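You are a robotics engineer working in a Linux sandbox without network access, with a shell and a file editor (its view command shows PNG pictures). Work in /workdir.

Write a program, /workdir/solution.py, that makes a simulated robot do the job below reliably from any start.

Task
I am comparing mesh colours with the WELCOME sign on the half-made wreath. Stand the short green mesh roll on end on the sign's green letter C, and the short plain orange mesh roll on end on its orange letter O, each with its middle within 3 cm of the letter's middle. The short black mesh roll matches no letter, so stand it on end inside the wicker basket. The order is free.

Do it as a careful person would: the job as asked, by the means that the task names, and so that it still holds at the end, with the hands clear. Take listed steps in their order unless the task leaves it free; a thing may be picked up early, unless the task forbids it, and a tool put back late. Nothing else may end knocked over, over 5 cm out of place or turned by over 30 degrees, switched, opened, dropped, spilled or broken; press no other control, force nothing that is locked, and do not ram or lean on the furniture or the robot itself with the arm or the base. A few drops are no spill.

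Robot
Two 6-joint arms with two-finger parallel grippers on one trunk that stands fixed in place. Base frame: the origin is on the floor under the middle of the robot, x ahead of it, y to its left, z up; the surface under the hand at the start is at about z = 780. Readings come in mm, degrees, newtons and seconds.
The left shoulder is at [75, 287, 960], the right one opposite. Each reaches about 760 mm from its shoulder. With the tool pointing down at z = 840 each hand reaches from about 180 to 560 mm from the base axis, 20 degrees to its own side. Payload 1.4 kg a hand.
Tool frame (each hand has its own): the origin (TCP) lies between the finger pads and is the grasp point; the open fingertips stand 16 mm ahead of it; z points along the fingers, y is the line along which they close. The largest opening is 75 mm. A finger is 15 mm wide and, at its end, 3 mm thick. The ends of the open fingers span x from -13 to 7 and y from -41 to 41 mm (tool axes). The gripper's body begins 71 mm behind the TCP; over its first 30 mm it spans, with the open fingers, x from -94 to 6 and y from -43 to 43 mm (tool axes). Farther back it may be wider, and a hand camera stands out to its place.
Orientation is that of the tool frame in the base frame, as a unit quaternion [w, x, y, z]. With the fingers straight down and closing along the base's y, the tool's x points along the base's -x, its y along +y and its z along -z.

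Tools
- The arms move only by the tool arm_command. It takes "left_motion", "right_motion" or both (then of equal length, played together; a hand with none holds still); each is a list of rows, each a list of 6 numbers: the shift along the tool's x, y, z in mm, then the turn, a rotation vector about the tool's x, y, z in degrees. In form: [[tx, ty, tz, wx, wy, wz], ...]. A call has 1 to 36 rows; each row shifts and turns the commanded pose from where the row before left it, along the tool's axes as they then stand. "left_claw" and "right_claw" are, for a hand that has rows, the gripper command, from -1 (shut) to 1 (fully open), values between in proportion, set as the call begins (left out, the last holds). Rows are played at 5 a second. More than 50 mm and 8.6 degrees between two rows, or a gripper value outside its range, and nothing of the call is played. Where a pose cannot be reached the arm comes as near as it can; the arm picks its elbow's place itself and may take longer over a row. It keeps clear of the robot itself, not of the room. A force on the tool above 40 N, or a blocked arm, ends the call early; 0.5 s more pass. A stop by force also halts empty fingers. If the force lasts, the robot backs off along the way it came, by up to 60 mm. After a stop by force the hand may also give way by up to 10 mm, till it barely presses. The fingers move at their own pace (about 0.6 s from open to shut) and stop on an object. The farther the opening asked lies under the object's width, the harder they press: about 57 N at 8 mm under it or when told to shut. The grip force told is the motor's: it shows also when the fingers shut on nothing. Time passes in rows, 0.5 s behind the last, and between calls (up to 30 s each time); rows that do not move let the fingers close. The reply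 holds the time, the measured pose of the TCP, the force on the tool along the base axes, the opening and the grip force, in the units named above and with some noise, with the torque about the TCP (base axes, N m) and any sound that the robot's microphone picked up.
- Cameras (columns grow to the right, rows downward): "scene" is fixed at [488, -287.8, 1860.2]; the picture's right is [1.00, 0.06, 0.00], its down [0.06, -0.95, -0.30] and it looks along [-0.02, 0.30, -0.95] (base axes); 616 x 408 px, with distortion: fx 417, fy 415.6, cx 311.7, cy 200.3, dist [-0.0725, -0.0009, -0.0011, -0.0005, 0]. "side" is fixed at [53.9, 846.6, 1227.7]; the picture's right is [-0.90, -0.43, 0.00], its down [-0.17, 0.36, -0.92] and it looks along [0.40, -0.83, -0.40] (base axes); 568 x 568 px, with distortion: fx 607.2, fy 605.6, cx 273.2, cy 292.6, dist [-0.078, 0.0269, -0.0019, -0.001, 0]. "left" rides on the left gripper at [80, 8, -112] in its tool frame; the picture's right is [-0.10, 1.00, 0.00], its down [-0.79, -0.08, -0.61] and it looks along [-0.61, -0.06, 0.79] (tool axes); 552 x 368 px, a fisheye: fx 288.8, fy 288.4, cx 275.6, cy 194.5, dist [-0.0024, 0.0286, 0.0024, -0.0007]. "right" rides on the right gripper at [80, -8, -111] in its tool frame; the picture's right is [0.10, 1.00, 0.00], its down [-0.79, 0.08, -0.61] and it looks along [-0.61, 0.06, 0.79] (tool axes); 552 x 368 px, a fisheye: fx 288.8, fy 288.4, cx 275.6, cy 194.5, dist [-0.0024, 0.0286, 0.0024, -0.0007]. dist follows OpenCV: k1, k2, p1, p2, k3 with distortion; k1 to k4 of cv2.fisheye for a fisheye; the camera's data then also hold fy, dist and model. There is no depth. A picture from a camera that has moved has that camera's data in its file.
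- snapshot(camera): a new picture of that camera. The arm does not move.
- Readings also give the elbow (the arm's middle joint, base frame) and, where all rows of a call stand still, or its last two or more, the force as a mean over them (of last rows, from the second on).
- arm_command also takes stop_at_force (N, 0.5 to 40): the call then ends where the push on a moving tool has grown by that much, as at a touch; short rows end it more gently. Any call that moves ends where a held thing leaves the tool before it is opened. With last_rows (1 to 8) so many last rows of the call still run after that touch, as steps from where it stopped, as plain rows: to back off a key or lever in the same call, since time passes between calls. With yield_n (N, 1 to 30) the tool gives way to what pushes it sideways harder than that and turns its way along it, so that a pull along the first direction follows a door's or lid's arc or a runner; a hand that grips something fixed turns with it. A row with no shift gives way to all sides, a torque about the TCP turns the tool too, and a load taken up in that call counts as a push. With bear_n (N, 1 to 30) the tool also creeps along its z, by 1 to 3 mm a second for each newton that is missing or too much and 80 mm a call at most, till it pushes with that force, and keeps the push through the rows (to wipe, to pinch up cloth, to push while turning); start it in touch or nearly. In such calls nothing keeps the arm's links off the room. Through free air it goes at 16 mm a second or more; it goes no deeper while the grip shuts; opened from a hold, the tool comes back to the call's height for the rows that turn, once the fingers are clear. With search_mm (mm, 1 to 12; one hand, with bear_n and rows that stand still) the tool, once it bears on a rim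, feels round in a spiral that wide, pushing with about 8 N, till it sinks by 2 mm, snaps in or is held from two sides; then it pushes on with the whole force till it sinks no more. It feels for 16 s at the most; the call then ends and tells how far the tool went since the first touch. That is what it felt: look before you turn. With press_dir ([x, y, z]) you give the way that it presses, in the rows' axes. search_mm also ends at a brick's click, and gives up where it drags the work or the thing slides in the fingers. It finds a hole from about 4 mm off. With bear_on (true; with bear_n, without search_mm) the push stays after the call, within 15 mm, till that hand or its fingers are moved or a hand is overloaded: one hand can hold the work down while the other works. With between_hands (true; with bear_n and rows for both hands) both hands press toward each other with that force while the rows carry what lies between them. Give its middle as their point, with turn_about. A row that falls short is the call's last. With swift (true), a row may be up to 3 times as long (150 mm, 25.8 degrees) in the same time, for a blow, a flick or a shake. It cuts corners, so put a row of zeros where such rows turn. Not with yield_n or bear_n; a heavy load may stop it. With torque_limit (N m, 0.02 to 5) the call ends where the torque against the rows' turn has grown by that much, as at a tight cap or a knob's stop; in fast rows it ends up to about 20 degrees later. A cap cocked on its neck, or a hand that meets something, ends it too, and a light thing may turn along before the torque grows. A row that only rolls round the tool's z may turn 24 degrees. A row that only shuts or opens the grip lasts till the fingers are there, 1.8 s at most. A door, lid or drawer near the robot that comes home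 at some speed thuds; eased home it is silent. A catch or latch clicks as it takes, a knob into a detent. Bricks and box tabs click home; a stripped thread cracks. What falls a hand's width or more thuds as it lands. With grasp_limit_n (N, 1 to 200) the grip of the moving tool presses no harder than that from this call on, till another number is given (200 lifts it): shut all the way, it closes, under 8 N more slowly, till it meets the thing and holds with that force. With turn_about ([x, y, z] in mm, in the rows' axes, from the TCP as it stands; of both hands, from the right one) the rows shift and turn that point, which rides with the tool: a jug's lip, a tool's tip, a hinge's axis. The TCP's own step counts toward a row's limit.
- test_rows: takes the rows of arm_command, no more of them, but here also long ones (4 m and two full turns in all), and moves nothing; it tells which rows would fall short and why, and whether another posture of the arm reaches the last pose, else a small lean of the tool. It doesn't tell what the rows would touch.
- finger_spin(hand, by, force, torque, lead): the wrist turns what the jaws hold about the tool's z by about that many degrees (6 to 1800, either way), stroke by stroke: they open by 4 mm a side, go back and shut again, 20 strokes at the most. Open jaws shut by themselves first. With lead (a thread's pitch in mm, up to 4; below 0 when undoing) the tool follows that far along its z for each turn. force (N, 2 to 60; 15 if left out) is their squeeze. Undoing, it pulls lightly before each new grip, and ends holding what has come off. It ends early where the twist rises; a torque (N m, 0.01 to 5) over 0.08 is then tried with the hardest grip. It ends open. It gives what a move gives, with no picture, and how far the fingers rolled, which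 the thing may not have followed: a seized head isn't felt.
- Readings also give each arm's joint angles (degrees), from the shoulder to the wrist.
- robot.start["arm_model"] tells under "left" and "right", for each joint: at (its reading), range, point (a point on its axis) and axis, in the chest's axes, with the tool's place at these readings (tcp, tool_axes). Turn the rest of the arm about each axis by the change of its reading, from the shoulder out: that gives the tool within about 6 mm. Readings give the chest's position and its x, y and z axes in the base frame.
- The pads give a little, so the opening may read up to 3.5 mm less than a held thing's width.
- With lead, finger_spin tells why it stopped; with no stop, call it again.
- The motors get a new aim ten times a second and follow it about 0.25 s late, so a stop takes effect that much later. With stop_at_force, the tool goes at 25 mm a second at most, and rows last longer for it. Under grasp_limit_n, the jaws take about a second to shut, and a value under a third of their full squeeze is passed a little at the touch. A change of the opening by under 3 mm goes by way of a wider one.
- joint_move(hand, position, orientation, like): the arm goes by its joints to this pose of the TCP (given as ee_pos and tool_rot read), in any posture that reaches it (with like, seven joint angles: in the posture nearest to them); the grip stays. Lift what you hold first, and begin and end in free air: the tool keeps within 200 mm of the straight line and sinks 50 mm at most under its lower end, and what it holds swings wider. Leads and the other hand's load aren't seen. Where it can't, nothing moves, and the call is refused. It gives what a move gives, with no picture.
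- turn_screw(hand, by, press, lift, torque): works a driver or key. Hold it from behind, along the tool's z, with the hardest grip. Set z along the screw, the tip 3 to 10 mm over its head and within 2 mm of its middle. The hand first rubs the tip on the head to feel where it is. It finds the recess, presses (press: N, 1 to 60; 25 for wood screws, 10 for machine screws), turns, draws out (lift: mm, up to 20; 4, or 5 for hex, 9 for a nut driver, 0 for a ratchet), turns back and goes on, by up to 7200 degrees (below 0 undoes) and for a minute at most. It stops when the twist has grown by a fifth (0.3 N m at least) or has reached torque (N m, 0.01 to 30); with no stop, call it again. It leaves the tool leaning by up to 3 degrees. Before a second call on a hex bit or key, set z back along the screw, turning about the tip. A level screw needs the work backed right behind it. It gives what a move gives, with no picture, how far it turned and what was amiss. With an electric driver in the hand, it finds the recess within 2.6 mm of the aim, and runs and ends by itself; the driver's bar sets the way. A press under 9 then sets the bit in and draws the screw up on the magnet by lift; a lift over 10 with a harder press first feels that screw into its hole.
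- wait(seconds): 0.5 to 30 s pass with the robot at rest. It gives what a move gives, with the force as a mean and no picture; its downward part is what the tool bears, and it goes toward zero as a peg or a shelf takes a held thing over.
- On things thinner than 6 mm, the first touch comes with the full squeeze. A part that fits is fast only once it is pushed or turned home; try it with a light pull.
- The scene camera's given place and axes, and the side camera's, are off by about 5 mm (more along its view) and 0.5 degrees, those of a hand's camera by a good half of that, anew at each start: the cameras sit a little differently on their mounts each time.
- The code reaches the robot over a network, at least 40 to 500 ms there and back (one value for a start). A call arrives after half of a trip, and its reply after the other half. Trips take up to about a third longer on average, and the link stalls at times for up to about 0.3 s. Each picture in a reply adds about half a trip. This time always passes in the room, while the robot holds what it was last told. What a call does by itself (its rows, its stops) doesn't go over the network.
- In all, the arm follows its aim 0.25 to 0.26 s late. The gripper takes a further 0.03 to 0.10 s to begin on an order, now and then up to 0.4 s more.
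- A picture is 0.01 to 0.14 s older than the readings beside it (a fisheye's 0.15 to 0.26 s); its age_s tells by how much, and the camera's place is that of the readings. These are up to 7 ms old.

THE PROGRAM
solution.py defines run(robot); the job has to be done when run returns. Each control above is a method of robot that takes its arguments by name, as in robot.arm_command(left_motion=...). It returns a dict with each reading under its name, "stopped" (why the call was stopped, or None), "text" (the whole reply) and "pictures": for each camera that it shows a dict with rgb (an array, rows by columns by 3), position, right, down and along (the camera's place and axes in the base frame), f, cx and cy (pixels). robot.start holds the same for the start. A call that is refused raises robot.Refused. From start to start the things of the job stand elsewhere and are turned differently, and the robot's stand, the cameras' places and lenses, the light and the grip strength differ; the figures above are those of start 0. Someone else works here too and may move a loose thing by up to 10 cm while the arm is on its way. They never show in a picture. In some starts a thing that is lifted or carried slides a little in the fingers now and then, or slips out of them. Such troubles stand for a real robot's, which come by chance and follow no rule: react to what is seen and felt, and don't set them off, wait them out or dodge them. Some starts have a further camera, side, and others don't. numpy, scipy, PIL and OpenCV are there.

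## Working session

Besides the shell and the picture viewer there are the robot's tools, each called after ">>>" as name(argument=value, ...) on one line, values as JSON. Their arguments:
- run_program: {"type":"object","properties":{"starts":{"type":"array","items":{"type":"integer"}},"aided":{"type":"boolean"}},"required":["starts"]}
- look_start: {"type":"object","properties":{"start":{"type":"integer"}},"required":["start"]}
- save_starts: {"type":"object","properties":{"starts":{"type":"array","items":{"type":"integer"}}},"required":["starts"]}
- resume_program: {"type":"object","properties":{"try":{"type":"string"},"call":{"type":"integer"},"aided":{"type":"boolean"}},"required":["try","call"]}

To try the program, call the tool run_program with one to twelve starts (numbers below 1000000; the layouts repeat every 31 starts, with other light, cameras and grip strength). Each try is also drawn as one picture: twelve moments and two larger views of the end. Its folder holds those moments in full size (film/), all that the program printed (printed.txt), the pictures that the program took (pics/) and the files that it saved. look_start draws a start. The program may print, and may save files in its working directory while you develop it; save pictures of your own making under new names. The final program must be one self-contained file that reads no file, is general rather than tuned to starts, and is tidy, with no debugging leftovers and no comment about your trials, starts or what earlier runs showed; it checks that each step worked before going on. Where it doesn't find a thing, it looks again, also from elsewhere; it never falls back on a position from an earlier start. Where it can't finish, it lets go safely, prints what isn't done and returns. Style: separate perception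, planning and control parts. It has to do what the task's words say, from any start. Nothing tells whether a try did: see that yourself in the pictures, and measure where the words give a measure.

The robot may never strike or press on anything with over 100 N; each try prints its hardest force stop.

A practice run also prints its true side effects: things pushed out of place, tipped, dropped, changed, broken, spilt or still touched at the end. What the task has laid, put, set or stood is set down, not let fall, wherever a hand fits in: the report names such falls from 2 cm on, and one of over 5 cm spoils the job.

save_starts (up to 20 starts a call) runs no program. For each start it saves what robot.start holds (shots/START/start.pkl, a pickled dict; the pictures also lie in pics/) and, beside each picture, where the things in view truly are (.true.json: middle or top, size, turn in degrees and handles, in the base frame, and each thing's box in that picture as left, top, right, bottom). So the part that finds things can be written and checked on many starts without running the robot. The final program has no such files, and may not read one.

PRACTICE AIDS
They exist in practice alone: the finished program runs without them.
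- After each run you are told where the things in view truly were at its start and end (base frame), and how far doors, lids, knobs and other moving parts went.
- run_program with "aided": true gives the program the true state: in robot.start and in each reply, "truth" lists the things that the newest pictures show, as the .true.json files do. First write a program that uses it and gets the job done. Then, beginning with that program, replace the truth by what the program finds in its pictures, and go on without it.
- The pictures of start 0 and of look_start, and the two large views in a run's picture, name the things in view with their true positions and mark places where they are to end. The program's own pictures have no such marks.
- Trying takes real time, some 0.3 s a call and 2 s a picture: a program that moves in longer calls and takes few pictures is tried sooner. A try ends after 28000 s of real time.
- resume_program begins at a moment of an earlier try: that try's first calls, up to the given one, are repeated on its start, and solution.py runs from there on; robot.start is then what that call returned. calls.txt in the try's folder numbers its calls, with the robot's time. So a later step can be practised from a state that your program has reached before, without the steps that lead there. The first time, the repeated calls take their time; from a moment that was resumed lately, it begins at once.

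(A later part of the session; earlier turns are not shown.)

```bash
cd /workdir; cat parts/1b_things.py
```

```text
# --------------------------------------------------------------------------------------
# Perception: the rolls and the basket. A guess is a row of numbers: centre and axis for
# a roll; x, y and yaw for the basket. Slack is how far off a guess may be and still count.
# --------------------------------------------------------------------------------------

FILLET, CORE_RADIUS = 5.0, 14.2
SHEEN = 2.0         # the mesh's colour fades this far inside a roll's outline
ROLL_SLACKS = (9, 7, 5, 4, 4)
LABEL_REACH = 53.0  # the label lies within this distance of a roll's centre


def likeness(picture_tones, kind):
    """How much each pixel looks like a colour of mesh, or like wicker, from 0 to 1."""
    brightness, red, yellow = cv2.split(picture_tones)
    shade = np.percentile(brightness, 75) - brightness
    if kind == "green":
        return ramp(0.58 * yellow - 0.81 * red, 0.1, 0.3)
    if kind == "orange":
        return ramp(red, 0.36, 0.52) * ramp(yellow, 0.25, 0.45)
    if kind == "black":
        return ramp(shade, 0.6, 1.1) * ramp(cv2.blur(yellow, (5, 5)), 0.4, 0.25)
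    grain = cv2.medianBlur(cv2.blur(np.abs(brightness - cv2.medianBlur(brightness, 5)), (3, 3)), 5)
    straw = ramp(np.hypot(red - 0.28, 0.7 * yellow - 0.3), 0.24, 0.14)
    return ramp(grain, 0.015, 0.045) * cv2.blur(straw, (5, 5))


def climb(evidence, start, spread, slacks):
    """The guess near a start with the most evidence, and that evidence.

    Samples ever closer round the best guesses. Each row of the spread is a usual error of the start.
    """
    random = np.random.default_rng(0)
    best = 1.3 * random.normal(size=(400, len(spread)))
    for slack in slacks:
        steps = random.multivariate_normal(best.mean(0), 1.4 * np.cov(best.T), 400)
        scores = evidence(start + steps @ spread, slack) - 0.004 * norm(steps) ** 2
        best = steps[np.argsort(scores)[-40:]]
    found = start + best.mean(0) @ spread
    return found, evidence(found[None], slacks[-1])[0]


def locate(evidence, guesses, known, spread_at, slacks, enough):
    """The guess that the evidence points to, or None. A known place stands unless another is clearly better."""
    scores = np.concatenate([evidence(part, slacks[0]) for part in np.array_split(guesses, len(guesses) // 2000 + 1)])
    found = []
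    for _ in range(4):
        start = guesses[scores.argmax()]
        scores[norm(guesses[:, :3] - start[:3]) < 40] = -np.inf
        found.append(climb(evidence, start, spread_at(start), slacks))
    best, score = max(found, key=lambda item: item[1])
    if known is not None:
        near, near_score = climb(evidence, known, spread_at(known) / 2, slacks)
        agrees = norm(near[:2] - known[:2]) < 3 * slacks[-1] and norm(near[3:] - known[3:]) < 0.3
        if agrees and near_score > max(enough / 3, (score - enough / 2) / 1.5):
            return known
    return best if score > enough else None


def places_to_search(step, known, radius):
    """A grid of places within the arms' reach, and within a radius of a known one."""
    xy = lattice(380, 900, step).reshape(-1, 2) + TABLE_MIDDLE
    wanted = np.min([norm(xy - Chain(hand).base[:2]) for hand in HANDS], 0) < 820
    return xy[wanted if known is None or np.isinf(radius) else norm(xy - known[:2]) < radius]


def facing_frames(guesses, eye):
    """Rolls' own axes (rows: toward the eye, sideways, lengthways), and the eye's distance and height in them."""
    axes, to_eye = unit(guesses[:, 3:]), eye - guesses[:, :3]
    side = unit(np.cross(axes, to_eye))
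    frames = np.stack([np.cross(side, axes), side, axes], 1)
    own = frames @ to_eye[..., None]
    return frames, own[:, 0], own[:, 2]


def roll_outlines(guesses, eye, density):
    """Points on the outlines of rolls as seen from a place, and the normals there."""
    sides, ends = (np.linspace(-1, 1, 2 * count * density + 1)[1::2] for count in (10, 7))
    across, along = np.array([(s, t) for s in (-1, 1) for t in sides] + [(s, t) for t in (-1, 1) for s in ends]).T
    along = along * (ROLL_LENGTH / 2 - FILLET)
    frames, distance, height = facing_frames(guesses, eye)
    graze = np.arccos(ROLL_RADIUS / np.maximum(distance, ROLL_RADIUS))
    around = np.where((height - along) * along > 0, np.pi - across * (np.pi - graze), across * graze)
    outward = np.stack([np.cos(around), np.sin(around)], -1)
    normals = unit(at_height(outward, (ROLL_RADIUS - distance * outward[..., 0]) / (height - along + 1e-9)))
    points = at_height((ROLL_RADIUS - FILLET) * outward, along) + FILLET * normals
    return guesses[:, None, :3] + points @ frames, normals @ frames


def end_face(view, image, guesses):
    """How much the nearer end of rolls shows the mesh's colour, and a pale core round a dark hole."""
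    frames, distance, height = facing_frames(guesses, view.camera.position)
    circle = turn(2, np.arange(0, 360, 45.0))[:, :2, 0] @ frames[:, :2]
    middle = (guesses[:, :3] + np.copysign(ROLL_LENGTH / 2, height) * frames[:, 2])[:, None]
    hole, core, mesh = (view.sample(image, middle + radius * circle) for radius in (8, CORE_RADIUS, 21))
    facing = ramp((np.abs(height) - ROLL_LENGTH / 2) / np.hypot(distance, height), 0.15, 0.8)
    return np.nan_to_num(facing * [mesh[..., 0], np.clip(3 * (core - hole)[..., 1], -1, 1)]).mean(-1)


def roll_evidence(views, colour, guesses, slack):
    """How much the views show a roll of this colour at each guess: up to about 1 a view."""
    total = 0
    for view in views:
        image = view.features(colour)
        depth = np.maximum(slack, 1.2 * view.pixel_size(guesses[:, :3]))[:, None, None]
        points, normals = roll_outlines(guesses, view.camera.position, 1)
        inside, outside = (view.sample(image, points + (side - SHEEN) * normals) for side in (-depth, depth))
        step = np.nan_to_num(inside - outside)
        face, core = end_face(view, image, guesses)
        coloured = ramp(np.nan_to_num(inside[..., 0]).mean(1) + face, 0.1, 0.5)
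        shape = ramp(norm(step[..., 1:] * [1, 2, 2]), 0.05, 0.35).mean(1) + face + core
        total += step[..., 0].mean(1) + 0.3 * coloured * shape - 0.15 * np.isfinite(inside[..., 0]).mean(1)
    return total


def resting_spread(guess):
    """The usual errors of a guess at a roll that stands, leans or lies."""
    rise = abs(guess[5])
    return np.diag([8, 8, 3.5, 0.012, 0.012, 0] if rise > 0.9 else [8, 8, 3 + 5 * rise, 0.15, 0.15, 0.05 + rise / 7])


def resting_guesses(world, xy, axis):
    height = ROLL_LENGTH / 2 if axis[2] else ROLL_RADIUS
    return np.hstack([at_height(xy, world.surface_z(xy) + height), np.tile(axis, (len(xy), 1))])


def allow_for_lean(evidence, guess):
    """The guess, or a clearly better one of a roll that leans on something."""
    leaning, score = climb(evidence, guess, np.diag([15, 15, 10, 0.35, 0.35, 0.35]), (12, 10, *ROLL_SLACKS))
    differs = abs(unit(leaning[3:]) @ unit(guess[3:])) < np.cos(np.radians(22))
    return leaning if differs and score > 1.15 * evidence(guess[None], ROLL_SLACKS[-1])[0] else guess


def follow_roll(world, views, colour, radius):
    """Bring the place of one of the job's rolls up to date, standing or lying, and tell whether it shows."""
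    known = world.rolls[colour].guess if colour in world.rolls else None
    guesses = [resting_guesses(world, places_to_search(10, known, radius), UP)]
    guesses += [resting_guesses(world, places_to_search(18, known, radius), turn(2, heading)[:, 0])
                for heading in np.arange(0, 180, 22.5)]
    evidence = partial(roll_evidence, views, colour)
    found = locate(evidence, np.vstack(guesses), known, resting_spread, ROLL_SLACKS, 0.8)
    if found is not None:
        world.rolls[colour] = Roll.of(allow_for_lean(evidence, found) if known is None else found)
    return found is not None


def core_evidence(view, xy):
    """How much the view shows the dark hole in a standing roll's top over a fine grid, up to 1."""
    radius = norm(lattice(25, 25, 2.5))
    disc, pattern = np.float32(radius < 24), np.float32(ramp(radius, 10, 15))
    pattern = disc * (pattern - pattern[radius < 24].mean())
    image = view.sample(view.tones + view.veil, at_height(xy, TABLE_Z + ROLL_LENGTH))[..., 0]
    hidden, image = np.float32(np.isnan(image)), np.nan_to_num(image)
    hidden, mean, square = (cv2.filter2D(part, -1, disc / disc.sum()) for part in (hidden, image, image ** 2))
    contrast = np.sqrt((square - mean ** 2 + 0.01) * disc.sum() * (pattern ** 2).sum())
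    match = cv2.filter2D(image, -1, pattern) / contrast * (hidden < 0.002)
    return cv2.blur(cv2.dilate(ramp(match, 0.55, 0.85), np.ones((9, 9))), (5, 5))


def follow_spare_roll(world, views):
    """Bring up to date the place of the white roll, which matters only as it is in the way to the sign."""
    known = world.rolls.get("white")
    hulls = [roll.hull for roll in world.without("white").rolls.values()]
    hulls.append(world.sign.points(CORNERS * SIGN_HALF, SIGN_Z))
    xy = lattice(130, 130, 2.5) + known.centre[:2] if known else lattice(410, 900, 2.5) + TABLE_MIDDLE
    scores = sum(core_evidence(view.without(hulls), xy) for view in views)
    scores *= world.sign.to_own(xy)[..., 1] < -160
    enough = 1.2 + 1.5 * scores[len(xy) // 2, len(xy) // 2] if known else 0.6
    if scores.max() > enough:
        world.rolls["white"] = Roll.on_end(xy.reshape(-1, 2)[scores.argmax()], TABLE_Z)


def known_mean(values):
    return np.nansum(values, -1) / (np.isfinite(values).sum(-1) + 1)


def colour_cover(view, image, guesses, slack):
    """How well outlines enclose a colour, up to 1. It may be missing where the label can be."""
    points, normals = roll_outlines(guesses, view.camera.position, 2)
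    depths = slack * np.resize([0.3, 1.0, 0.6, 1.4], points.shape[1])[:, None]
    inside, outside = (view.sample(image, points + (side - SHEEN) * normals)[..., 0] for side in (-depths, depths))
    due = np.where(norm(points - guesses[:, None, :3]) < LABEL_REACH, 0.3, 1)
    return known_mean(1 - due * (1 - inside) - 1.2 * outside)


def snap_to_edges(view, image, guess, spread):
    """Fit a guess to the sharp edges that run close along its outline."""
    offsets, run = np.linspace(-9, 6, 101), 8
    (points,), (normals,) = roll_outlines(guess[None], view.camera.position, run)
    bands = view.sample(image, points[:, None] + offsets[:, None] * normals[:, None])
    bands, points, normals = (part.reshape(-1, run, *part.shape[1:]).mean(1) for part in (bands, points, normals))
    slope = np.nan_to_num(norm(np.gradient(bands[..., 1:], offsets, axis=1))) * view.pixel_size(points)[:, None]
    inside, outside = (np.nan_to_num([np.interp(offsets + depth, offsets, band) for band in bands[..., 0]])
                       for depth in (-3.6, 0.9))
    inside[norm(points - guess[:3]) < LABEL_REACH] *= 0.2
    edges = (slope == maximum_filter1d(slope, 7)) * ramp(slope, 0.005, 0.14) * (1 - outside)
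    levers = np.hstack([normals, ((points - guess[:3]) @ guess[3:])[:, None] * normals])

    def evidence(guesses, slack):
        pulls = (edges[:, None] * np.exp(-((offsets - offsets[:, None]) / slack) ** 2)).max(-1)
        pulls += (inside - outside) / 3
        return np.mean([np.interp((guesses - guess) @ lever, offsets, pull) for lever, pull in zip(levers, pulls)], 0)

    return climb(evidence, guess, spread, (2.5, 2, 1.5, 1.2, 1, 0.8, 0.6, 0.6))[0]


def walls_between(basket, eye, point):
    """Hulls that cover those walls of the basket which part an eye from a point."""
    if basket is None:
        return []
    foot = basket.points(CORNERS * BASKET_FOOT_HALF, TABLE_Z)
    rim = basket.points(CORNERS * BASKET_RIM_HALF, BASKET_RIM_Z)
    hulls = []
    for i in range(4):
        across = unit(np.cross(rim[i] - foot[i], foot[i - 1] - foot[i]))
        if ((eye - foot[i]) @ across) * ((point - foot[i]) @ across) < 0:
            nodes = np.linspace(np.linspace(foot[i], foot[i - 1], 13), np.linspace(rim[i], rim[i - 1], 13), 5)
            hulls += [node + 18 * unit(cube(1)) for node in nodes.reshape(-1, 3)]
    return hulls


def fit_roll(view, colour, expected, screens):
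    """A resting roll's exact place in a close view, or None if it does not show about where expected.

    A roll that is mostly behind the screens (hulls) is taken to be as expected.
    """
    coloured = np.sqrt(np.abs(cv2.blur(likeness(view.tones, colour), (3, 3))))    # lifts glossy, pale parts
    coloured *= np.nan_to_num(view.veil[..., 0] + 1, nan=0.5)
    screened = View(view.rgb, view.camera, screens).veil
    outline, _ = roll_outlines(expected.guess[None], view.camera.position, 1)
    if (view.sample(np.float32(np.isnan(screened)), outline) > 0.5).mean() > 0.6:
        return expected
    image = np.float32(np.dstack([coloured, cv2.GaussianBlur(view.tones, (0, 0), 0.7)]) + screened)
    spread = resting_spread(expected.guess)
    guess, _ = climb(partial(colour_cover, view, image), expected.guess, spread, (10, 8, 6, 5, 4, 3))
    for share in (0.7, 0.4):
        guess = snap_to_edges(view, image, guess, share * spread)
    points, normals = roll_outlines(guess[None], view.camera.position, 2)
    inside, outside = (view.sample(image + view.veil, points + (side - SHEEN) * normals)[..., 0] for side in (-4, 4))
    shows = colour_cover(view, image, guess[None], 4) > 0.3 and known_mean(inside - outside) > 0.07
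    return Roll.of(guess) if shows else None


def weave(view):
    """An image of the fine pattern of light and dark, such as the mesh has."""
    fine, coarse = (cv2.GaussianBlur(view.tones[..., 0], (0, 0), blur) for blur in (2, 7))
    return np.clip(fine - coarse, -0.15, 0.15) + view.veil[..., 0]


class Hold:
    """Follows a held roll's slides by its pattern. All places and views are in tool axes."""

    def __init__(self, grip, view):
        own = np.random.default_rng(0).normal(size=(3000, 3)) * [1, 1, 1.6]
        own /= np.maximum(norm(own[:, :2]) / ROLL_RADIUS, np.abs(own[:, 2]) / (ROLL_LENGTH / 2))[:, None]
        on_end = np.isclose(np.abs(own[:, 2:]), ROLL_LENGTH / 2)
        axes = swing(UP, grip.axis).T
        points, normals = grip.centre + own @ axes, unit(own * np.where(on_end, UP, 1 - UP)) @ axes
        (pattern,) = view.sample(weave(view), points[None])
        shown = np.isfinite(pattern) & ((unit(view.camera.position - points) * normals).sum(1) > 0.35)
        self.first_grip, self.points, self.pattern = grip, points[shown][:500], pattern[shown][:500]
        self.ways = np.array([grip.axis, np.cross([0, 1, 0], grip.axis)])
        self.slide = np.zeros(3)    # along the roll, across it, and the pivot between the fingers

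    @property
    def grip(self):
        pivot = turn(1, self.slide[2])
        return Roll(pivot @ self.first_grip.centre + self.slide[:2] @ self.ways, pivot @ self.first_grip.axis)

    def update(self, view):
        image, pattern = weave(view), self.pattern
        if len(pattern) < 100:    # too little of the roll showed to know it again
            return

        def matches(slides):
            seen = view.sample(image, self.points @ turn(1, -slides[:, 2]) + (slides[:, :2] @ self.ways)[:, None])
            due = (np.isfinite(seen) + 1) @ pattern ** 2 / 2
            return unit(np.nan_to_num(seen)) @ pattern / np.sqrt(due + 1e-9)

        slides = np.array(list(product(np.arange(-39, 40, 1.5), range(-9, 10, 3), range(-21, 22, 3))))
        for step in (1, 0.4):
            slides = slides[matches(slides).argmax()] + step * cube(3)
        best = slides[matches(slides).argmax()]
        score, old_score = matches(np.array([best, self.slide]))
        if score > max(0.5, old_score + 0.15):
            self.slide = best


def basket_evidence(views, guesses, slack):
    """How much the views show wicker inside the basket's outline and none round it: up to 1 a view."""
    halves = np.array([BASKET_RIM_HALF, BASKET_FOOT_HALF])[:, None, None] - [[16, 0], [0, 16]]
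    xy = guesses[:, None, :2] + (halves * CORNERS[:, None]).reshape(-1, 2) @ turn(2, -guesses[:, 2])[:, :2, :2]
    corners = at_height(xy, np.repeat([BASKET_RIM_Z, TABLE_Z], 8))
    spokes = np.float32(turn(2, np.arange(0, 360, 6.0))[:, :2, 0])
    total = 0
    for view in views:
        pixels = view.camera.pixels(corners)
        middle = pixels.mean(1, keepdims=True)
        extents = ((pixels - middle) @ spokes.T).max(1, keepdims=True)
        radii = 1 / (spokes[::2] @ spokes.T / (extents + 1e-6)).max(-1, keepdims=True)
        depth = 1 + slack / view.pixel_size(corners.mean(1))[:, None, None]
        core, inside, outside = (read(view.features("wicker"), middle + radius * spokes[::2])[..., 0]
                                 for radius in (radii / 2, radii - depth, radii + depth))
        total += np.nan_to_num((core + 2 * inside) / 3 - outside).mean(1)
    return total


def follow_basket(world, views, radius):
    """Bring the basket's place up to date, and tell whether it shows."""
    known = None if world.basket is None else np.append(world.basket.origin, world.basket.yaw)
    guesses = np.vstack([at_height(places_to_search(25, known, radius), yaw) for yaw in range(0, 180, 20)])
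    found = locate(partial(basket_evidence, views), guesses, known, lambda _: np.diag([20, 20, 15]),
                   (25, 18, 12, 9, 9), 0.7)
    if found is not None:
        world.basket = Frame(found[:2], found[2])
    return found is not None
```

```bash
cd /workdir; cat parts/1c_eyes.py parts/3_control.py
```

```text
# --------------------------------------------------------------------------------------
# Perception: the cameras together, calibrated on the sign
# --------------------------------------------------------------------------------------

@dataclass
class Shot:
    """A picture, with each arm's joint angles and opening when it was taken."""
    name: str
    rgb: np.ndarray
    postures: dict


@dataclass
class Rig:
    """The arms' kinematics and the cameras: the hands' in tool axes, fixed ones in the base frame."""
    chains: dict
    cameras: dict

    def camera(self, shot):
        if shot.name not in HANDS:
            return self.cameras[shot.name]
        places, _, tool = self.chains[shot.name].links(shot.postures[shot.name][0])
        return self.cameras[shot.name].moved(places[-1], tool)

    def view(self, shot):
        return View(shot.rgb, self.camera(shot), [hull for hand, posture in shot.postures.items()
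                                                  for hull in self.chains[hand].hulls(*posture)])

    def corrected(self, errors):
        """The rig with errors, nine for each camera or its arm, given in units of their usual size."""
        rig = Rig({}, dict(self.cameras))
        for (name, camera), error in zip(self.cameras.items(), errors.reshape(-1, 9)):
            if name in HANDS:
                rig.chains[name] = Chain(name, error[3:] * [0.6, 0.25, 0.25, 2.5, 2, 2], error[:3] * [8, 8, 4])
            else:
                rotation = Rotation.from_rotvec(0.5 * error[3:6], degrees=True).as_matrix()
                rig.cameras[name] = Camera(camera.lens, camera.position + 7 * error[:3], rotation @ camera.axes)
        return rig


def fit_mount(mount, pictures):
    """Shift a hand camera (in tool axes) so that the open fingers show where they are."""
    corners = np.array([[-60, 37.5, -62], [-17, 37.5, 1], [7, 37.5, 16], [7, 38.8, 16], [6, 47.4, -20]])
    outward = np.repeat([[0, -1, 0], [0, -1, 0], [0.8, 0, 0.6], [0, 1, 0]], [8, 3, 2, 8], 0)
    outline = np.vstack([np.linspace(a, b, count + 2)[1:-1]
                         for a, b, count in zip(corners, corners[1:], [8, 3, 2, 8])])
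    outline, outward = (np.vstack([part, part * [1, -1, 1]]) for part in (outline, outward))
    brightness = np.mean([tones(rgb)[..., 0] for rgb in pictures], 0)
    for step in (1.2, 0.25):
        shifts = step * cube(10)
        outside, inside = (cv2.remap(brightness, mount.pixels(outline + side * outward - shifts[:, None]),
                                     None, cv2.INTER_LINEAR) for side in (0.7, -0.7))
        mount = mount.moved(shifts[(outside - inside).mean(1).argmax()])
    return mount


def fit_rig(given, sign, sightings):
    """The rig and the sign's frame that best explain sightings (shot, letters, rays to them)."""

    def misfits(x):
        rig, frame = given.corrected(x[3:]), Frame(x[:2], x[2])
        misses = [rig.camera(shot).rays(frame.points(letters, SIGN_Z)) - rays for shot, letters, rays in sightings]
        return np.append(np.arcsinh(np.degrees(np.vstack(misses)) / 0.4), x[3:])

    start = np.append([*sign.origin, sign.yaw], np.zeros(9 * len(given.cameras)))
    x = least_squares(misfits, start, x_scale="jac", ftol=1e-4).x
    return given.corrected(x[3:]), Frame(x[:2], x[2])


def fit_to_sign(given, sign, shots):
    """The true rig and sign from pictures of the sign and a rough guess at it, or None."""
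    rig = given = replace(given, cameras={
        name: fit_mount(camera, [shot.rgb for shot in shots if shot.name == name]) if name in HANDS else camera
        for name, camera in given.cameras.items()})
    for rough in (True, True, False, False):
        sightings, agreeing = [], []
        for shot in shots:
            view = rig.view(shot)
            if rough:
                view.camera = turn_to_sign(view, sign)
            numbers, points = sight_letters(view, sign, 20)
            if len(numbers) >= 3:
                rays, due = view.camera.rays(points), view.camera.rays(sign.points(LETTERS[numbers], SIGN_Z))
                sightings.append((shot, LETTERS[numbers], rays))
                agreeing += [shot.name] * int(np.degrees(np.median(norm(rays - due))) < 0.7)
        if not sightings:
            return None
        rig, sign = fit_rig(given, sign, sightings)
    return (rig, sign) if all(agreeing.count(hand) >= 3 for hand in HANDS) else None


class Eyes:
    """Takes pictures and keeps the picture of the world up to date."""

    def __init__(self, link, arms):
        self.link, self.arms = link, arms
        cameras = {name: Camera.of(picture) for name, picture in link.readings["pictures"].items()}
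        for hand in HANDS:
            back = Rotation.from_quat(np.roll(link.readings[f"{hand}_tool_rot"], -1)).as_matrix().T
            cameras[hand] = cameras[hand].moved(-back @ link.readings[f"{hand}_ee_pos"], back)
        self.rig = Rig({hand: arm.chain for hand, arm in arms.items()}, cameras)
        self.first_shots = [self.shot(name, link.readings) for name in HANDS]

    def shot(self, name, reply):
        return Shot(name, reply["pictures"][name]["rgb"],
                    {hand: (arm.joints, arm.width) for hand, arm in self.arms.items()})

    def shoot(self, *names):
        """New pictures of these cameras, or of all, once the arms have come to rest."""
        self.link.call("wait", seconds=0.5)
        return [self.shot(name, self.link.call("snapshot", camera=name)) for name in names or self.rig.cameras]

    def views(self, shots):
        return [self.rig.view(shot) for shot in shots]

    def spot_sign(self, shots):
        score, sign = search_sign(self.views(shots), Frame(TABLE_MIDDLE + [85, 0], 0), 600, 180)
        return sign if score > SIGN_SHOWS else None

    def survey(self, world, shots, radius=np.inf):
        """Search for each thing this far from where it was, and tell which of the job's do not show."""
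        views = self.views(shots)
        seen = {"sign": follow_sign(world, views), "basket": follow_basket(world, views, radius)}
        for colour in ERRANDS:
            if np.isinf(radius) or colour in world.rolls:
                seen[colour] = follow_roll(world, views, colour, radius)
        follow_spare_roll(world, views)
        return [name for name, shows in seen.items() if not shows]

    def glance(self, world):
        """Follow what has been moved a little. What the arm hides is taken to be where it was."""
        self.survey(world, self.shoot(), 130)

    def close_up(self, arm, colour, world):
        """A roll as a hand's camera sees it from close by, or None if it is not about where it was."""
        view, roll = self.rig.view(*self.shoot(arm.hand)), world.rolls[colour]
        screens = walls_between(world.basket, view.camera.position, roll.centre) if world.in_basket(roll) else []
        return fit_roll(view, colour, roll, screens)

    def view_of_fingers(self, arm, world):
        """A new view of a hand's camera, in tool axes, without the wicker in front of the fingers."""
        view = self.rig.view(*self.shoot(arm.hand))
        view = view.without(walls_between(world.basket, view.camera.position, arm.pose[:3]))
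        view.camera = self.rig.cameras[arm.hand]
        return view

# --------------------------------------------------------------------------------------
# Control
# --------------------------------------------------------------------------------------

FAST, CARRY, SLOW = 42.0, 26.0, 12.0    # top speeds, in mm a row
BEARING_LAG = 7.0                       # a hand this far above its aim rests on something


class Link:
    """The calls to the robot, and its latest readings."""

    def __init__(self, robot):
        self.robot, self.readings = robot, dict(robot.start)

    def call(self, name, **arguments):
        try:
            reply = getattr(self.robot, name)(**arguments)
        except self.robot.Refused as refusal:
            raise Trouble(f"{name} was refused: {refusal}") from None
        self.readings.update(reply)
        return reply


class Arm:
    """Moves one arm along given poses, with the joints' friction allowed for."""
    FRICTION_LAG = np.array([0.18, 0.6, 0.5, 0.43, 0.3, 0.22])
    SAG = np.array([0, 0.1, 0.2, -0.13, 0, 0])
    REST = [[0.0] * 6]

    def __init__(self, link, hand):
        self.link, self.hand = link, hand
        self.chain = self.as_read = Chain(hand)    # calibration replaces the first
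        self.aim = self.joints           # the posture wanted
        self.sent = None                 # the posture commanded, while it is known
        self.direction = np.zeros(6)     # which way each joint moved last, -1 to 1

    @property
    def joints(self):
        return self.chain.from_reading(self.link.readings[f"{self.hand}_joint angles"])

    @property
    def pose(self):
        return self.chain.pose(self.joints)

    @property
    def aimed_pose(self):
        return self.chain.pose(self.aim)

    @property
    def width(self):
        return self.link.readings[f"{self.hand}_gripper_width"]

    @property
    def holds(self):
        return 2 * ROLL_RADIUS - 12 < self.width < 2 * ROLL_RADIUS + 8

    def balls(self):
        return self.chain.balls(self.joints, self.width)

    def anchor(self):
        """Rows are relative, so command the present posture outright to know where they begin."""
        self.aim = self.sent = self.joints
        self.direction = np.zeros(6)
        places, _, tool = self.as_read.links(self.sent)
        try:
            self.link.call("joint_move", hand=self.hand, position=places[-1].tolist(),
                           orientation=np.roll(Rotation.from_matrix(tool).as_quat(), 1).tolist(),
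                           like=self.chain.to_reading(self.sent).tolist())
        except Trouble as trouble:
            print(f"{trouble}; going on from the posture as read")

    def play(self, rows, **options):
        reply = self.link.call("arm_command", **{f"{self.hand}_motion": rows}, **options)
        if reply["stopped"] or "out of reach" in reply["text"]:
            self.aim, self.sent = self.joints, None
            raise Trouble(f"the {self.hand} arm stopped: {reply['stopped'] or 'out of reach'}")

    def follow(self, poses, speed):
        """Move through closely spaced poses, easing in and out."""
        if self.sent is None:
            self.anchor()
        path = np.vstack([self.aim, self.chain.joints(poses)[0]])
        path[1:] = np.clip(path[1:], Chain.LOWEST - Chain.LEEWAY, Chain.HIGHEST + Chain.LEEWAY)
        places, _, tools = self.chain.links(path)
        turns = np.degrees(Rotation.from_matrix(np.swapaxes(tools[:-1], 1, 2) @ tools[1:]).magnitude())
        durations = np.maximum(norm(np.diff(places[-1], axis=0)) / speed, turns / 6.5)
        joint_speed = path[1:, 2] / 13    # the straighter the elbow, the more the arm sways
        durations = np.maximum(durations, np.abs(np.diff(path, axis=0)).max(1) / joint_speed)
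        clock = np.concatenate([[0], np.cumsum(durations + 1e-6)])
        cuts = np.linspace(0, clock[-1], int(clock[-1] // 30) + 2)
        for begin, end in zip(cuts, cuts[1:]):
            count = int(np.ceil(end - begin)) + 3 * (end - begin > 1)
            rise = np.arange(1, count + 1) / 4
            pace = np.cumsum(np.minimum(np.minimum(rise, rise[::-1]), 1))
            times = begin + (end - begin) * pace / pace[-1]
            self.play(self.rows(np.column_stack([np.interp(times, clock, q) for q in path.T])))

    def rows(self, postures):
        """The rows that take the arm through these postures."""
        sent = [self.sent]
        for posture in postures:
            self.direction = np.clip(self.direction + 3 * (posture - self.aim) / self.FRICTION_LAG, -1, 1)
            self.aim = posture
            sent.append(posture - self.SAG + self.direction * self.FRICTION_LAG)
        self.sent = sent[-1]
        places, _, tools = self.as_read.links(np.array(sent))
        back = np.swapaxes(tools[:-1], 1, 2)
        shifts = np.einsum("nij,nj->ni", back, np.diff(places[-1], axis=0))
        return np.hstack([shifts, Rotation.from_matrix(back @ tools[1:]).as_rotvec(degrees=True)]).tolist()

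    def move_straight(self, pose, speed=SLOW):
        start = self.aimed_pose
        step = np.concatenate([pose[:3] - start[:3], wrap(pose[3:] - start[3:])])
        self.follow(np.linspace(start, start + step, 21)[1:], speed)

    def reach(self, pose, speed=SLOW):
        """Move straight to a pose, and make up for where the soft joints come to rest."""
        self.move_straight(pose, speed)
        for _ in range(2):
            miss = pose[:3] - self.pose[:3]
            if not 3 < norm(miss) < 14:
                break
            self.move_straight(self.aimed_pose + np.append(0.8 * miss, np.zeros(3)))
        if norm(pose[:3] - self.pose[:3]) >= 14:
            raise Trouble(f"the {self.hand} hand did not get to its place")

    def touch_down(self, pose, farthest):
        """Lower what is held to a pose and on until it bears the hand, then stop pressing."""
        for depth in np.arange(0, farthest, 4):
            self.move_straight(raised(pose, -depth))
            lag = self.pose[2] - self.aimed_pose[2]
            if lag > BEARING_LAG:
                self.move_straight(raised(self.aimed_pose, lag - 3))
                return
        raise Trouble("nothing to stand the roll on was felt")

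    def shut_fingers(self):
        self.play(self.REST * 3, **{f"{self.hand}_claw": -1})
        if not self.holds:
            raise Trouble("the fingers did not close on a roll")

    def open_fingers(self):
        for _ in range(3):
            with suppress(Trouble):
                self.play(self.REST * 3, **{f"{self.hand}_claw": 1})
            if self.width > OPEN_WIDTH - 8:
                return
        raise Trouble(f"the {self.hand} hand does not open")
```

```bash
cd /workdir; cat parts/2_planning.py
```

```text
# --------------------------------------------------------------------------------------
# Planning
# --------------------------------------------------------------------------------------

GRIP_DEPTH = 30.0        # the TCP's distance from the roll's upper end
GRIP_AHEAD = 5.0         # the roll's axis lies this far ahead of the TCP
GRIP_PITCHES = {6: 2.0, 10: 0.5, 15: 0.0, 25: 0.0, 35: 0.5, 45: 0.3, 55: 0.0, 65: 0.0, 80: 0.3,
                100: 1.0, 115: 1.0, 130: 1.0, 150: 1.0, -45: 1.0, -30: 1.0, -10: 1.0}    # with costs
HOVER = 62.0             # from a grasp up to where the fingers are clear of the roll
LIFT = 32.0              # a carried roll's height over what it passes
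ROOMY, TIGHT = 45.0, 6.0    # clearances that cost nothing, and that are just allowed
LETTER_SPREAD = 11.0     # each roll keeps this far off its letter's middle, for the fingers' sake
LETTER_AIM, LETTER_ACCEPT = 22.0, 26.0
CLEAR_Z = TABLE_Z + 190  # with the TCP this high, a steep hand passes over everything
# Polar poses (see Space.polar) of the left hand, with the bearing counted from the sign's.
SIGN_VIEWS = np.array([[400, 30, 1030, 20, -30, 75], [650, 15, 1030, -20, 30, 35],
                       [600, -15, 1030, 40, -30, 45], [400, -30, 1070, 20, 30, 55]], float)
AWKWARD = 14.0           # beyond this cost a roll is rather moved in two steps


def beyond(*excesses):
    """Signed distance to a box or cylinder, from the excess over its half size in each direction."""
    return (np.sqrt(sum(np.maximum(e, 0) ** 2 for e in excesses))
            + np.minimum(np.maximum.reduce(excesses), 0))


def block_distance(xy, z, half, top):
    return beyond(np.abs(xy[..., 0]) - half[0], np.abs(xy[..., 1]) - half[1], z - top)


def roll_distance(roll, points):
    offset = points - roll.centre
    along = offset @ roll.axis
    across = np.sqrt(np.maximum(norm(offset) ** 2 - along ** 2, 0))
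    return beyond(across - ROLL_RADIUS, np.abs(along) - ROLL_LENGTH / 2)


def basket_wall_distance(basket, points):
    z = points[..., 2]
    flare = np.clip((z - TABLE_Z) / (BASKET_RIM_Z - TABLE_Z), 0, 1)[..., None]
    half = BASKET_FOOT_HALF + flare * (BASKET_RIM_HALF - BASKET_FOOT_HALF)
    corner = 25.0
    excess = np.abs(basket.to_own(points)) - half + corner
    outside = beyond(excess[..., 0], excess[..., 1]) - corner
    return beyond(np.abs(outside + BASKET_WALL / 2) - BASKET_WALL / 2, z - BASKET_RIM_Z)


class Space:
    """The room that one arm has among the things, the trunk and the other arm."""

    def __init__(self, chain, world, other_arm):
        self.chain, self.world = chain, world
        centres, radii = other_arm
        self.other_centres, self.other_radii = centres[::3], radii[::3] + 20

    def clearance(self, q, load=None):
        """The least gap in each posture. Gaps to surfaces of well-known height count for more."""
        world = self.world
        points, radii = self.chain.balls(q, OPEN_WIDTH if load is None else 2 * ROLL_RADIUS, load)
        xy, z = points[..., :2], points[..., 2]
        gaps = [(1.5, z - TABLE_Z - 2),
                (1.3, beyond(np.abs(xy[..., 0] - 57) - 118, np.abs(xy[..., 1]) - 420, np.abs(z - 865) - 30)),
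                (1.0, norm(xy - [-30, 0]) - 30),
                (1.5, np.where(radii < Chain.ARM_RADIUS, norm(xy - self.chain.base[:2]) - 60, np.inf))]
        gaps += [(1.0, roll_distance(roll, points)) for roll in world.rolls.values()]
        if world.basket is not None:
            gaps.append((1.2, basket_wall_distance(world.basket, points)))
        if world.sign is not None:
            own = world.sign.to_own(points)
            gaps.append((1.5, block_distance(own, z, SIGN_HALF, SIGN_Z)))
            gaps.append((1.5, block_distance(own, z, [170, 112], SIGN_Z - 8)))    # wire frame
            gaps.append((1.0, block_distance(own - [-175, 135], z, [105, 95], TABLE_Z + 110)))    # curls
        gaps += [(1.0, norm(points - c) - r) for c, r in zip(self.other_centres, self.other_radii)]
        return np.min([weight * (gap - radii).min(-1) for weight, gap in gaps], 0)

    def rate(self, poses, load=None):
        """Joint angles, margins to their limits and clearances (-inf out of reach) of poses."""
        q, margin = self.chain.joints(poses)
        clearance = np.full(margin.shape, -np.inf)
        if (margin >= 0).any():
            clearance[margin >= 0] = self.clearance(q[margin >= 0], load)
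        return q, margin, clearance

    def admits(self, grasp):
        """Whether the hand can come down to a grasp without touching anything else."""
        q, margin = self.chain.joints(np.array([grasp, self.above(grasp, HOVER)]))
        return margin.min() > -Chain.LEEWAY and self.clearance(q).min() > TIGHT / 2

    def above(self, poses, height):
        """The poses raised, and drawn back or tilted up as little as the arm's reach needs."""
        poses = raised(poses, height)
        back = unit(self.chain.base[:2] - poses[..., :2])
        for _ in range(8 + int(height) // 6):
            q, _ = self.chain.joints(poses)
            poses[..., :2] += 2.5 * back * (q[..., 2:3] < Chain.LOWEST[2] + 0.5)
            poses[..., 5] -= 1.5 * (q[..., 3] > Chain.HIGHEST[3] - 1)
        return poses

    def polar(self, poses):
        """Poses as radius and bearing from the shoulder, with the heading against the bearing."""
        out = poses.copy()
        xy = poses[..., :2] - self.chain.base[:2]
        out[..., 0], out[..., 1] = norm(xy), atan2(xy[..., 1], xy[..., 0])
        out[..., 3] = wrap(poses[..., 3] - out[..., 1])
        return out

    def cartesian(self, polar):
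        out = polar.copy()
        out[..., :2] = self.chain.base[:2] + polar[..., :1] * turn(2, polar[..., 1])[..., :2, 0]
        out[..., 3] = polar[..., 3] + polar[..., 1]
        return out

    def postures(self, poses):
        return self.chain.joints(poses)[0]

    def route(self, start, goal, load=None):
        """The cheapest way between two poses as (poses, cost), or None.

        Cost grows with length, with nearness to things, and with the height of a carried roll.
        The legs of the way are straight in polar poses or, failing that, in joint angles.
        """
        postures = np.clip(self.postures(np.array([start, goal])), Chain.LOWEST + 0.3, Chain.HIGHEST - 0.3)
        ends, end_clearance = self.chain.pose(postures), self.clearance(postures, load).min()
        random = np.random.default_rng(0)
        polar, by_joints = (self.polar, self.cartesian), (self.postures, self.chain.pose)
        for count, (encode, decode) in ((0, polar), (36, polar), (80, polar), (80, by_joints)):
            stops = np.vstack([ends, self.waypoints(ends, count, random)]) if count else ends
            nodes, (first, second) = encode(stops), np.triu_indices(len(stops), 1)
            lengths = travel(stops[first], stops[second]) + 1
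            steps = np.ceil(lengths / 20).astype(int) + 1
            edge = np.repeat(np.arange(len(steps)), steps)
            share = (np.arange(len(edge)) - (np.cumsum(steps) - steps)[edge] + 0.5) / steps[edge]
            poses = decode(nodes[first][edge] + share[:, None] * (nodes[second] - nodes[first])[edge])
            _, _, clearance = self.rate(poses, load)
            if not count and clearance.min() < min(end_clearance - 2, ROOMY):
                continue
            toll = 1 + 3 * crowding(clearance, min(TIGHT, end_clearance - 2))
            if load is not None:
                toll += np.maximum(poses[:, 2] - ends[:, 2].min(), 0) / 40
            graph = np.zeros((len(nodes), len(nodes)))
            graph[first, second] = np.bincount(edge, toll) * lengths / steps + 30
            costs, previous = dijkstra(graph, directed=False, indices=1, return_predecessors=True)
            if np.isfinite(costs[0]):
                way, node = [nodes[:1]], 0
                while node != 1:
                    way.append(np.linspace(nodes[node], nodes[previous[node]], 41)[1:])
                    node = previous[node]
                return decode(np.vstack(way)), costs[0]
        return None

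    def waypoints(self, ends, count, random):
        """Poses over both ends of a way, and scattered round the line between them."""
        over = [self.above(ends, height) for height in (45, 90, 140)]
        start, goal = self.polar(ends)
        scattered = start + random.uniform(0, 1, (count, 3))[:, [0, 0, 0, 1, 2, 2]] * (goal - start)
        scattered += random.normal(0, [70, 15, 0, 20, 0, 0], (count, 6))
        scattered[::2, 2] += random.uniform(0, 170, len(scattered[::2]))
        poses = np.vstack(over + [self.cartesian(scattered)])
        return poses[self.chain.joints(poses)[1] >= 0]

    def best_grasps(self, rolls, grip):
        """For each of the rolls, the cost and the pose of the best way to hold it with this grip."""
        spins = turn(2, np.arange(-180, 180, 6.0)) @ swing(grip.axis, UP)
        spins = np.concatenate([spins, turn(0, 180.0) @ spins])
        axes = np.array([swing(UP, roll.axis) for roll in rolls])[:, None] @ spins
        poses = as_pose(np.array([roll.centre for roll in rolls])[:, None] - axes @ grip.centre, axes)
        q, _, clearance = self.rate(poses)
        fine = clearance > TIGHT
        if fine.any():
            clearance[fine] = np.minimum(clearance[fine], self.rate(self.above(poses[fine], HOVER))[2])
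        margins = np.minimum(q - Chain.LOWEST, Chain.HIGHEST - q)
        costs = crowding(clearance, TIGHT) + (q[..., 4] / 60) ** 2 + (q[..., 5] / 90) ** 2
        costs += (ramp(margins, 8, 0) ** 2).sum(-1) + (poses[..., 4] / 15) ** 2
        best = costs.argmin(1)
        return costs.min(1), poses[np.arange(len(rolls)), best]

    def look_pose(self, grasp):
        """A pose over a grasp, clear of all standing rolls, from which the hand sees the place."""
        pose = grasp.copy()
        pose[2], pose[5] = CLEAR_Z, np.clip(pose[5], 45, 90)
        return self.above(raised(pose, -150), 150)

    def sign_views(self, place):
        """Poses from which the hand sees a far place, with the wrist turned in different ways."""
        side = self.chain.side
        polar = SIGN_VIEWS * [1, side, 1, side, side, 1]
        polar[:, 1] += atan2(*(place - self.chain.base[:2])[::-1])
        return self.cartesian(polar)


def crowding(clearance, least):
    """The cost of passing so near to something."""
    return np.where(clearance > least, (np.clip(ROOMY - clearance, 0, 60) / 16) ** 3, np.inf)


def travel(start, end):
    """About how far the parts of the hand move between poses."""
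    return norm(end[..., :3] - start[..., :3]) + 2.5 * norm(wrap(end[..., 3:] - start[..., 3:]))


def nominal_grip(pitch):
    """A standing roll, in the axes of a tool that holds it at this pitch."""
    roll = Roll(np.array([GRIP_AHEAD, 0, GRIP_DEPTH - ROLL_LENGTH / 2]), UP)
    return roll.in_tool(np.array([0, 0, 0, 0, 0, pitch], float))


GRIPS = [(nominal_grip(pitch), cost) for pitch, cost in GRIP_PITCHES.items()]


def pose_for(grip, roll, near):
    """The pose closest to `near` in which a roll held as `grip` comes to be where `roll` is."""
    axes = tool_axes(near)
    held_axis = axes @ grip.axis
    axes = swing(held_axis, roll.axis * np.sign(held_axis @ roll.axis)) @ axes
    return as_pose(roll.centre - axes @ grip.centre, axes)


def rests_near(roll, spot):
    """Whether a roll that was felt to come to rest may be let go. Its height is the least sure."""
    miss = (roll.centre - spot.centre) * [1, 1, 0.5]
    return Roll(spot.centre + miss, roll.axis).distance_to(spot) < 20


def is_done(world, colour):
    roll = world.rolls.get(colour)
    if roll is None or not roll.stands:
        return False
    if colour == "black":
        return world.basket is not None and (
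            np.abs(world.basket.to_own(roll.centre)) < BASKET_FOOT_HALF - ROLL_RADIUS).all()
    return world.sign is not None and (
        norm(world.sign.to_own(roll.centre) - LETTER_OF[colour]) < LETTER_ACCEPT)


def free_of_rolls(world, spots, gap):
    """Which of these places for a roll keep the gap to all others."""
    points = np.array([[spot.centre + t * spot.axis for t in (-45, 0, 45)] for spot in spots])
    free = np.ones(len(spots), bool)
    for roll in world.rolls.values():
        free &= roll_distance(roll, points).min(1) > ROLL_RADIUS + gap
    return free


def goal_spots(world, colour):
    """The places where a roll may end, and their costs."""
    if colour == "black":
        own = lattice(45, 15, 15).reshape(-1, 2)
        costs = norm(own / [30, 15]) ** 2
        spots = [Roll.on_end(xy, BASKET_FLOOR_Z) for xy in world.basket.to_base(own)]
    else:
        letter = LETTER_OF[colour]
        outward = np.sign(letter[0] - np.mean(list(LETTER_OF.values()), 0)[0])
        middle = world.sign.to_base(letter)
        inward = unit(min((Chain(hand).base[:2] - middle for hand in HANDS), key=norm))
        spots, costs = [], []
        # A letter at the end of the arm's reach is met a little short, or with the foot first.
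        for spread, short, tilt in product(LETTER_SPREAD - np.arange(0, 9, 4), range(0, 22, 3), (0, 2, 4, 6)):
            if np.hypot(spread, short) <= LETTER_AIM:
                axis = np.append(np.sin(np.radians(tilt)) * inward, np.cos(np.radians(tilt)))
                xy = world.sign.to_base(letter + [outward * spread, -short])
                spots.append(Roll.on_end(xy, SIGN_Z, axis))
                costs.append(((LETTER_SPREAD - spread) / 2.5) ** 2 + (short / 5) ** 2 + (tilt / 2.5) ** 2)
    return spots, np.where(free_of_rolls(world.without(colour), spots, 12), costs, np.inf)


def staging_spots(world, roll):
    """Free places to put a roll down and take it anew: between the things, so on the table."""
    taken = [(world.sign, SIGN_HALF + 20)] + [(world.basket, BASKET_RIM_HALF)] * (world.basket is not None)
    corners = [other.centre[:2] for other in (roll, *world.rolls.values())]
    corners += [*world.sign.to_base(SIGN_HALF * [[1, -1], [-1, -1]]), *(frame.origin for frame, _ in taken)]
    xy = np.mean(corners, 0) + lattice(400, 600, 50).reshape(-1, 2)
    xy = xy[Delaunay(corners).find_simplex(xy) >= 0]
    for frame, half in taken:
        xy = xy[(np.abs(frame.to_own(xy)) > half + (70 if roll.stands else 110)).any(1)]
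    spots = [Roll.on_end(p, TABLE_Z) for p in xy]
    if not roll.stands:
        spots += [Roll.lying(p, TABLE_Z, heading) for p in xy[::2] for heading in (0, 45, 90, 135)]
    free = free_of_rolls(world, spots, 50) if spots else []
    return [spot for spot, is_free in zip(spots, free) if is_free]


@dataclass
class Transfer:
    """One roll, taken by one hand and put down at a spot."""
    cost: float
    colour: str
    hand: str
    grip: Roll
    pick: np.ndarray
    place: np.ndarray
    spot: Roll
    to_goal: bool = True


def carry_height(world, roll):
    """How far a roll is lifted off its place, or held over it, at the ends of its way."""
    return LIFT + world.in_basket(roll) * (BASKET_RIM_Z - BASKET_FLOOR_Z)


def transfers(spaces, colour, roll, spots, spot_costs, tried):
    """The best transfer to any of the spots, for each hand and grip that allows one. Repeats cost more."""
    for hand, space in spaces.items():
        for grip, grip_cost in GRIPS:
            (pick_cost,), (pick,) = space.best_grasps([roll], grip)
            if np.isfinite(pick_cost):
                costs, places = space.best_grasps(spots, grip)
                repeats = sum((plan.colour, plan.hand) == (colour, hand) and plan.grip is grip for plan in tried)
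                costs += spot_costs + pick_cost + grip_cost + 2 * repeats ** 2
                i = costs.argmin()
                if np.isfinite(costs[i]):
                    yield Transfer(costs[i], colour, hand, grip, pick, places[i], spots[i])


def onward_costs(spaces, starts, spots, spot_costs):
    """For each start, the cost of the best transfer from there to any of the spots."""
    best = np.full(len(starts), np.inf)
    for space in spaces.values():
        for grip, grip_cost in GRIPS:
            place_cost = (space.best_grasps(spots, grip)[0] + spot_costs).min()
            if np.isfinite(place_cost):
                best = np.minimum(best, space.best_grasps(starts, grip)[0] + place_cost + grip_cost)
    return best


def best_carried(world, spaces, candidates):
    """Of the cheapest candidates, the best one with its way from pick to place counted in."""
    best = None
    for plan in sorted(candidates, key=lambda plan: plan.cost)[:4]:
        if best is not None and plan.cost + 3 > best.cost:
            break
        space = spaces[plan.hand]
        found = space.route(space.above(plan.pick, carry_height(world, world.rolls[plan.colour])),
                            space.above(plan.place, carry_height(world, plan.spot)),
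                            plan.grip)
        if found is not None and (best is None or plan.cost + found[1] / 400 < best.cost):
            best = replace(plan, cost=plan.cost + found[1] / 400)
    return best


def plan_transfer(world, spaces, colour, tried):
    """The next transfer for a roll: to its goal, or else to a place from which it can get there."""
    roll = world.rolls[colour]
    spots, spot_costs = goal_spots(world, colour)
    best = best_carried(world, spaces, transfers(spaces, colour, roll, spots, spot_costs, tried))
    stages = staging_spots(world.without(colour), roll) if best is None or best.cost > AWKWARD else []
    if stages:
        costs = onward_costs(spaces, stages, spots, spot_costs) + AWKWARD / 2
        staged = best_carried(world, spaces, transfers(spaces, colour, roll, stages, costs, tried))
        if best is None or (staged is not None and staged.cost < best.cost):
            best = staged and replace(staged, to_goal=False)
    return best


def amend(plan, space, anywhere):
    """A transfer under way, fitted to the present grip and world. Failing that, to any free place."""
    world, origin = space.world, plan.grip.from_tool(plan.pick)
    free = [origin, *staging_spots(world, origin)]
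    choices = [goal_spots(world, plan.colour) if plan.to_goal else ([plan.spot], 0),
               (free, [norm(spot.centre - origin.centre) / 100 for spot in free])]
    for spots, spot_costs in choices[anywhere:]:
        costs, places = space.best_grasps(spots, plan.grip)
        costs += spot_costs
        if np.isfinite(costs.min()):
            return replace(plan, place=places[costs.argmin()], spot=spots[costs.argmin()])
    raise Trouble(f"there is no free place for the {plan.colour} roll")


def placing_cost(world, spaces, colour):
    spots, spot_costs = goal_spots(world, colour)
    return min((space.best_grasps(spots, grip)[0] + spot_costs).min()
               for space in spaces.values() for grip, _ in GRIPS)


def choose_transfer(world, colours, spaces_in, tried):
    """The transfer to do next: an easy one that does not block the way to the other letter."""
    rated = []
    for colour in colours:
        plan = plan_transfer(world, spaces_in(world.without(colour)), colour, tried)
        if plan is None:
            continue
        rating = plan.cost
        for other in set(colours) & set(LETTER_OF) - {colour} if colour in LETTER_OF else ():
            after = replace(world, rolls={**world.rolls, colour: plan.spot})
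            rating += min(placing_cost(after, spaces_in(after.without(other)), other), 100) - 3
        rated.append((rating, plan))
    return min(rated, key=lambda item: item[0])[1] if rated else None
```

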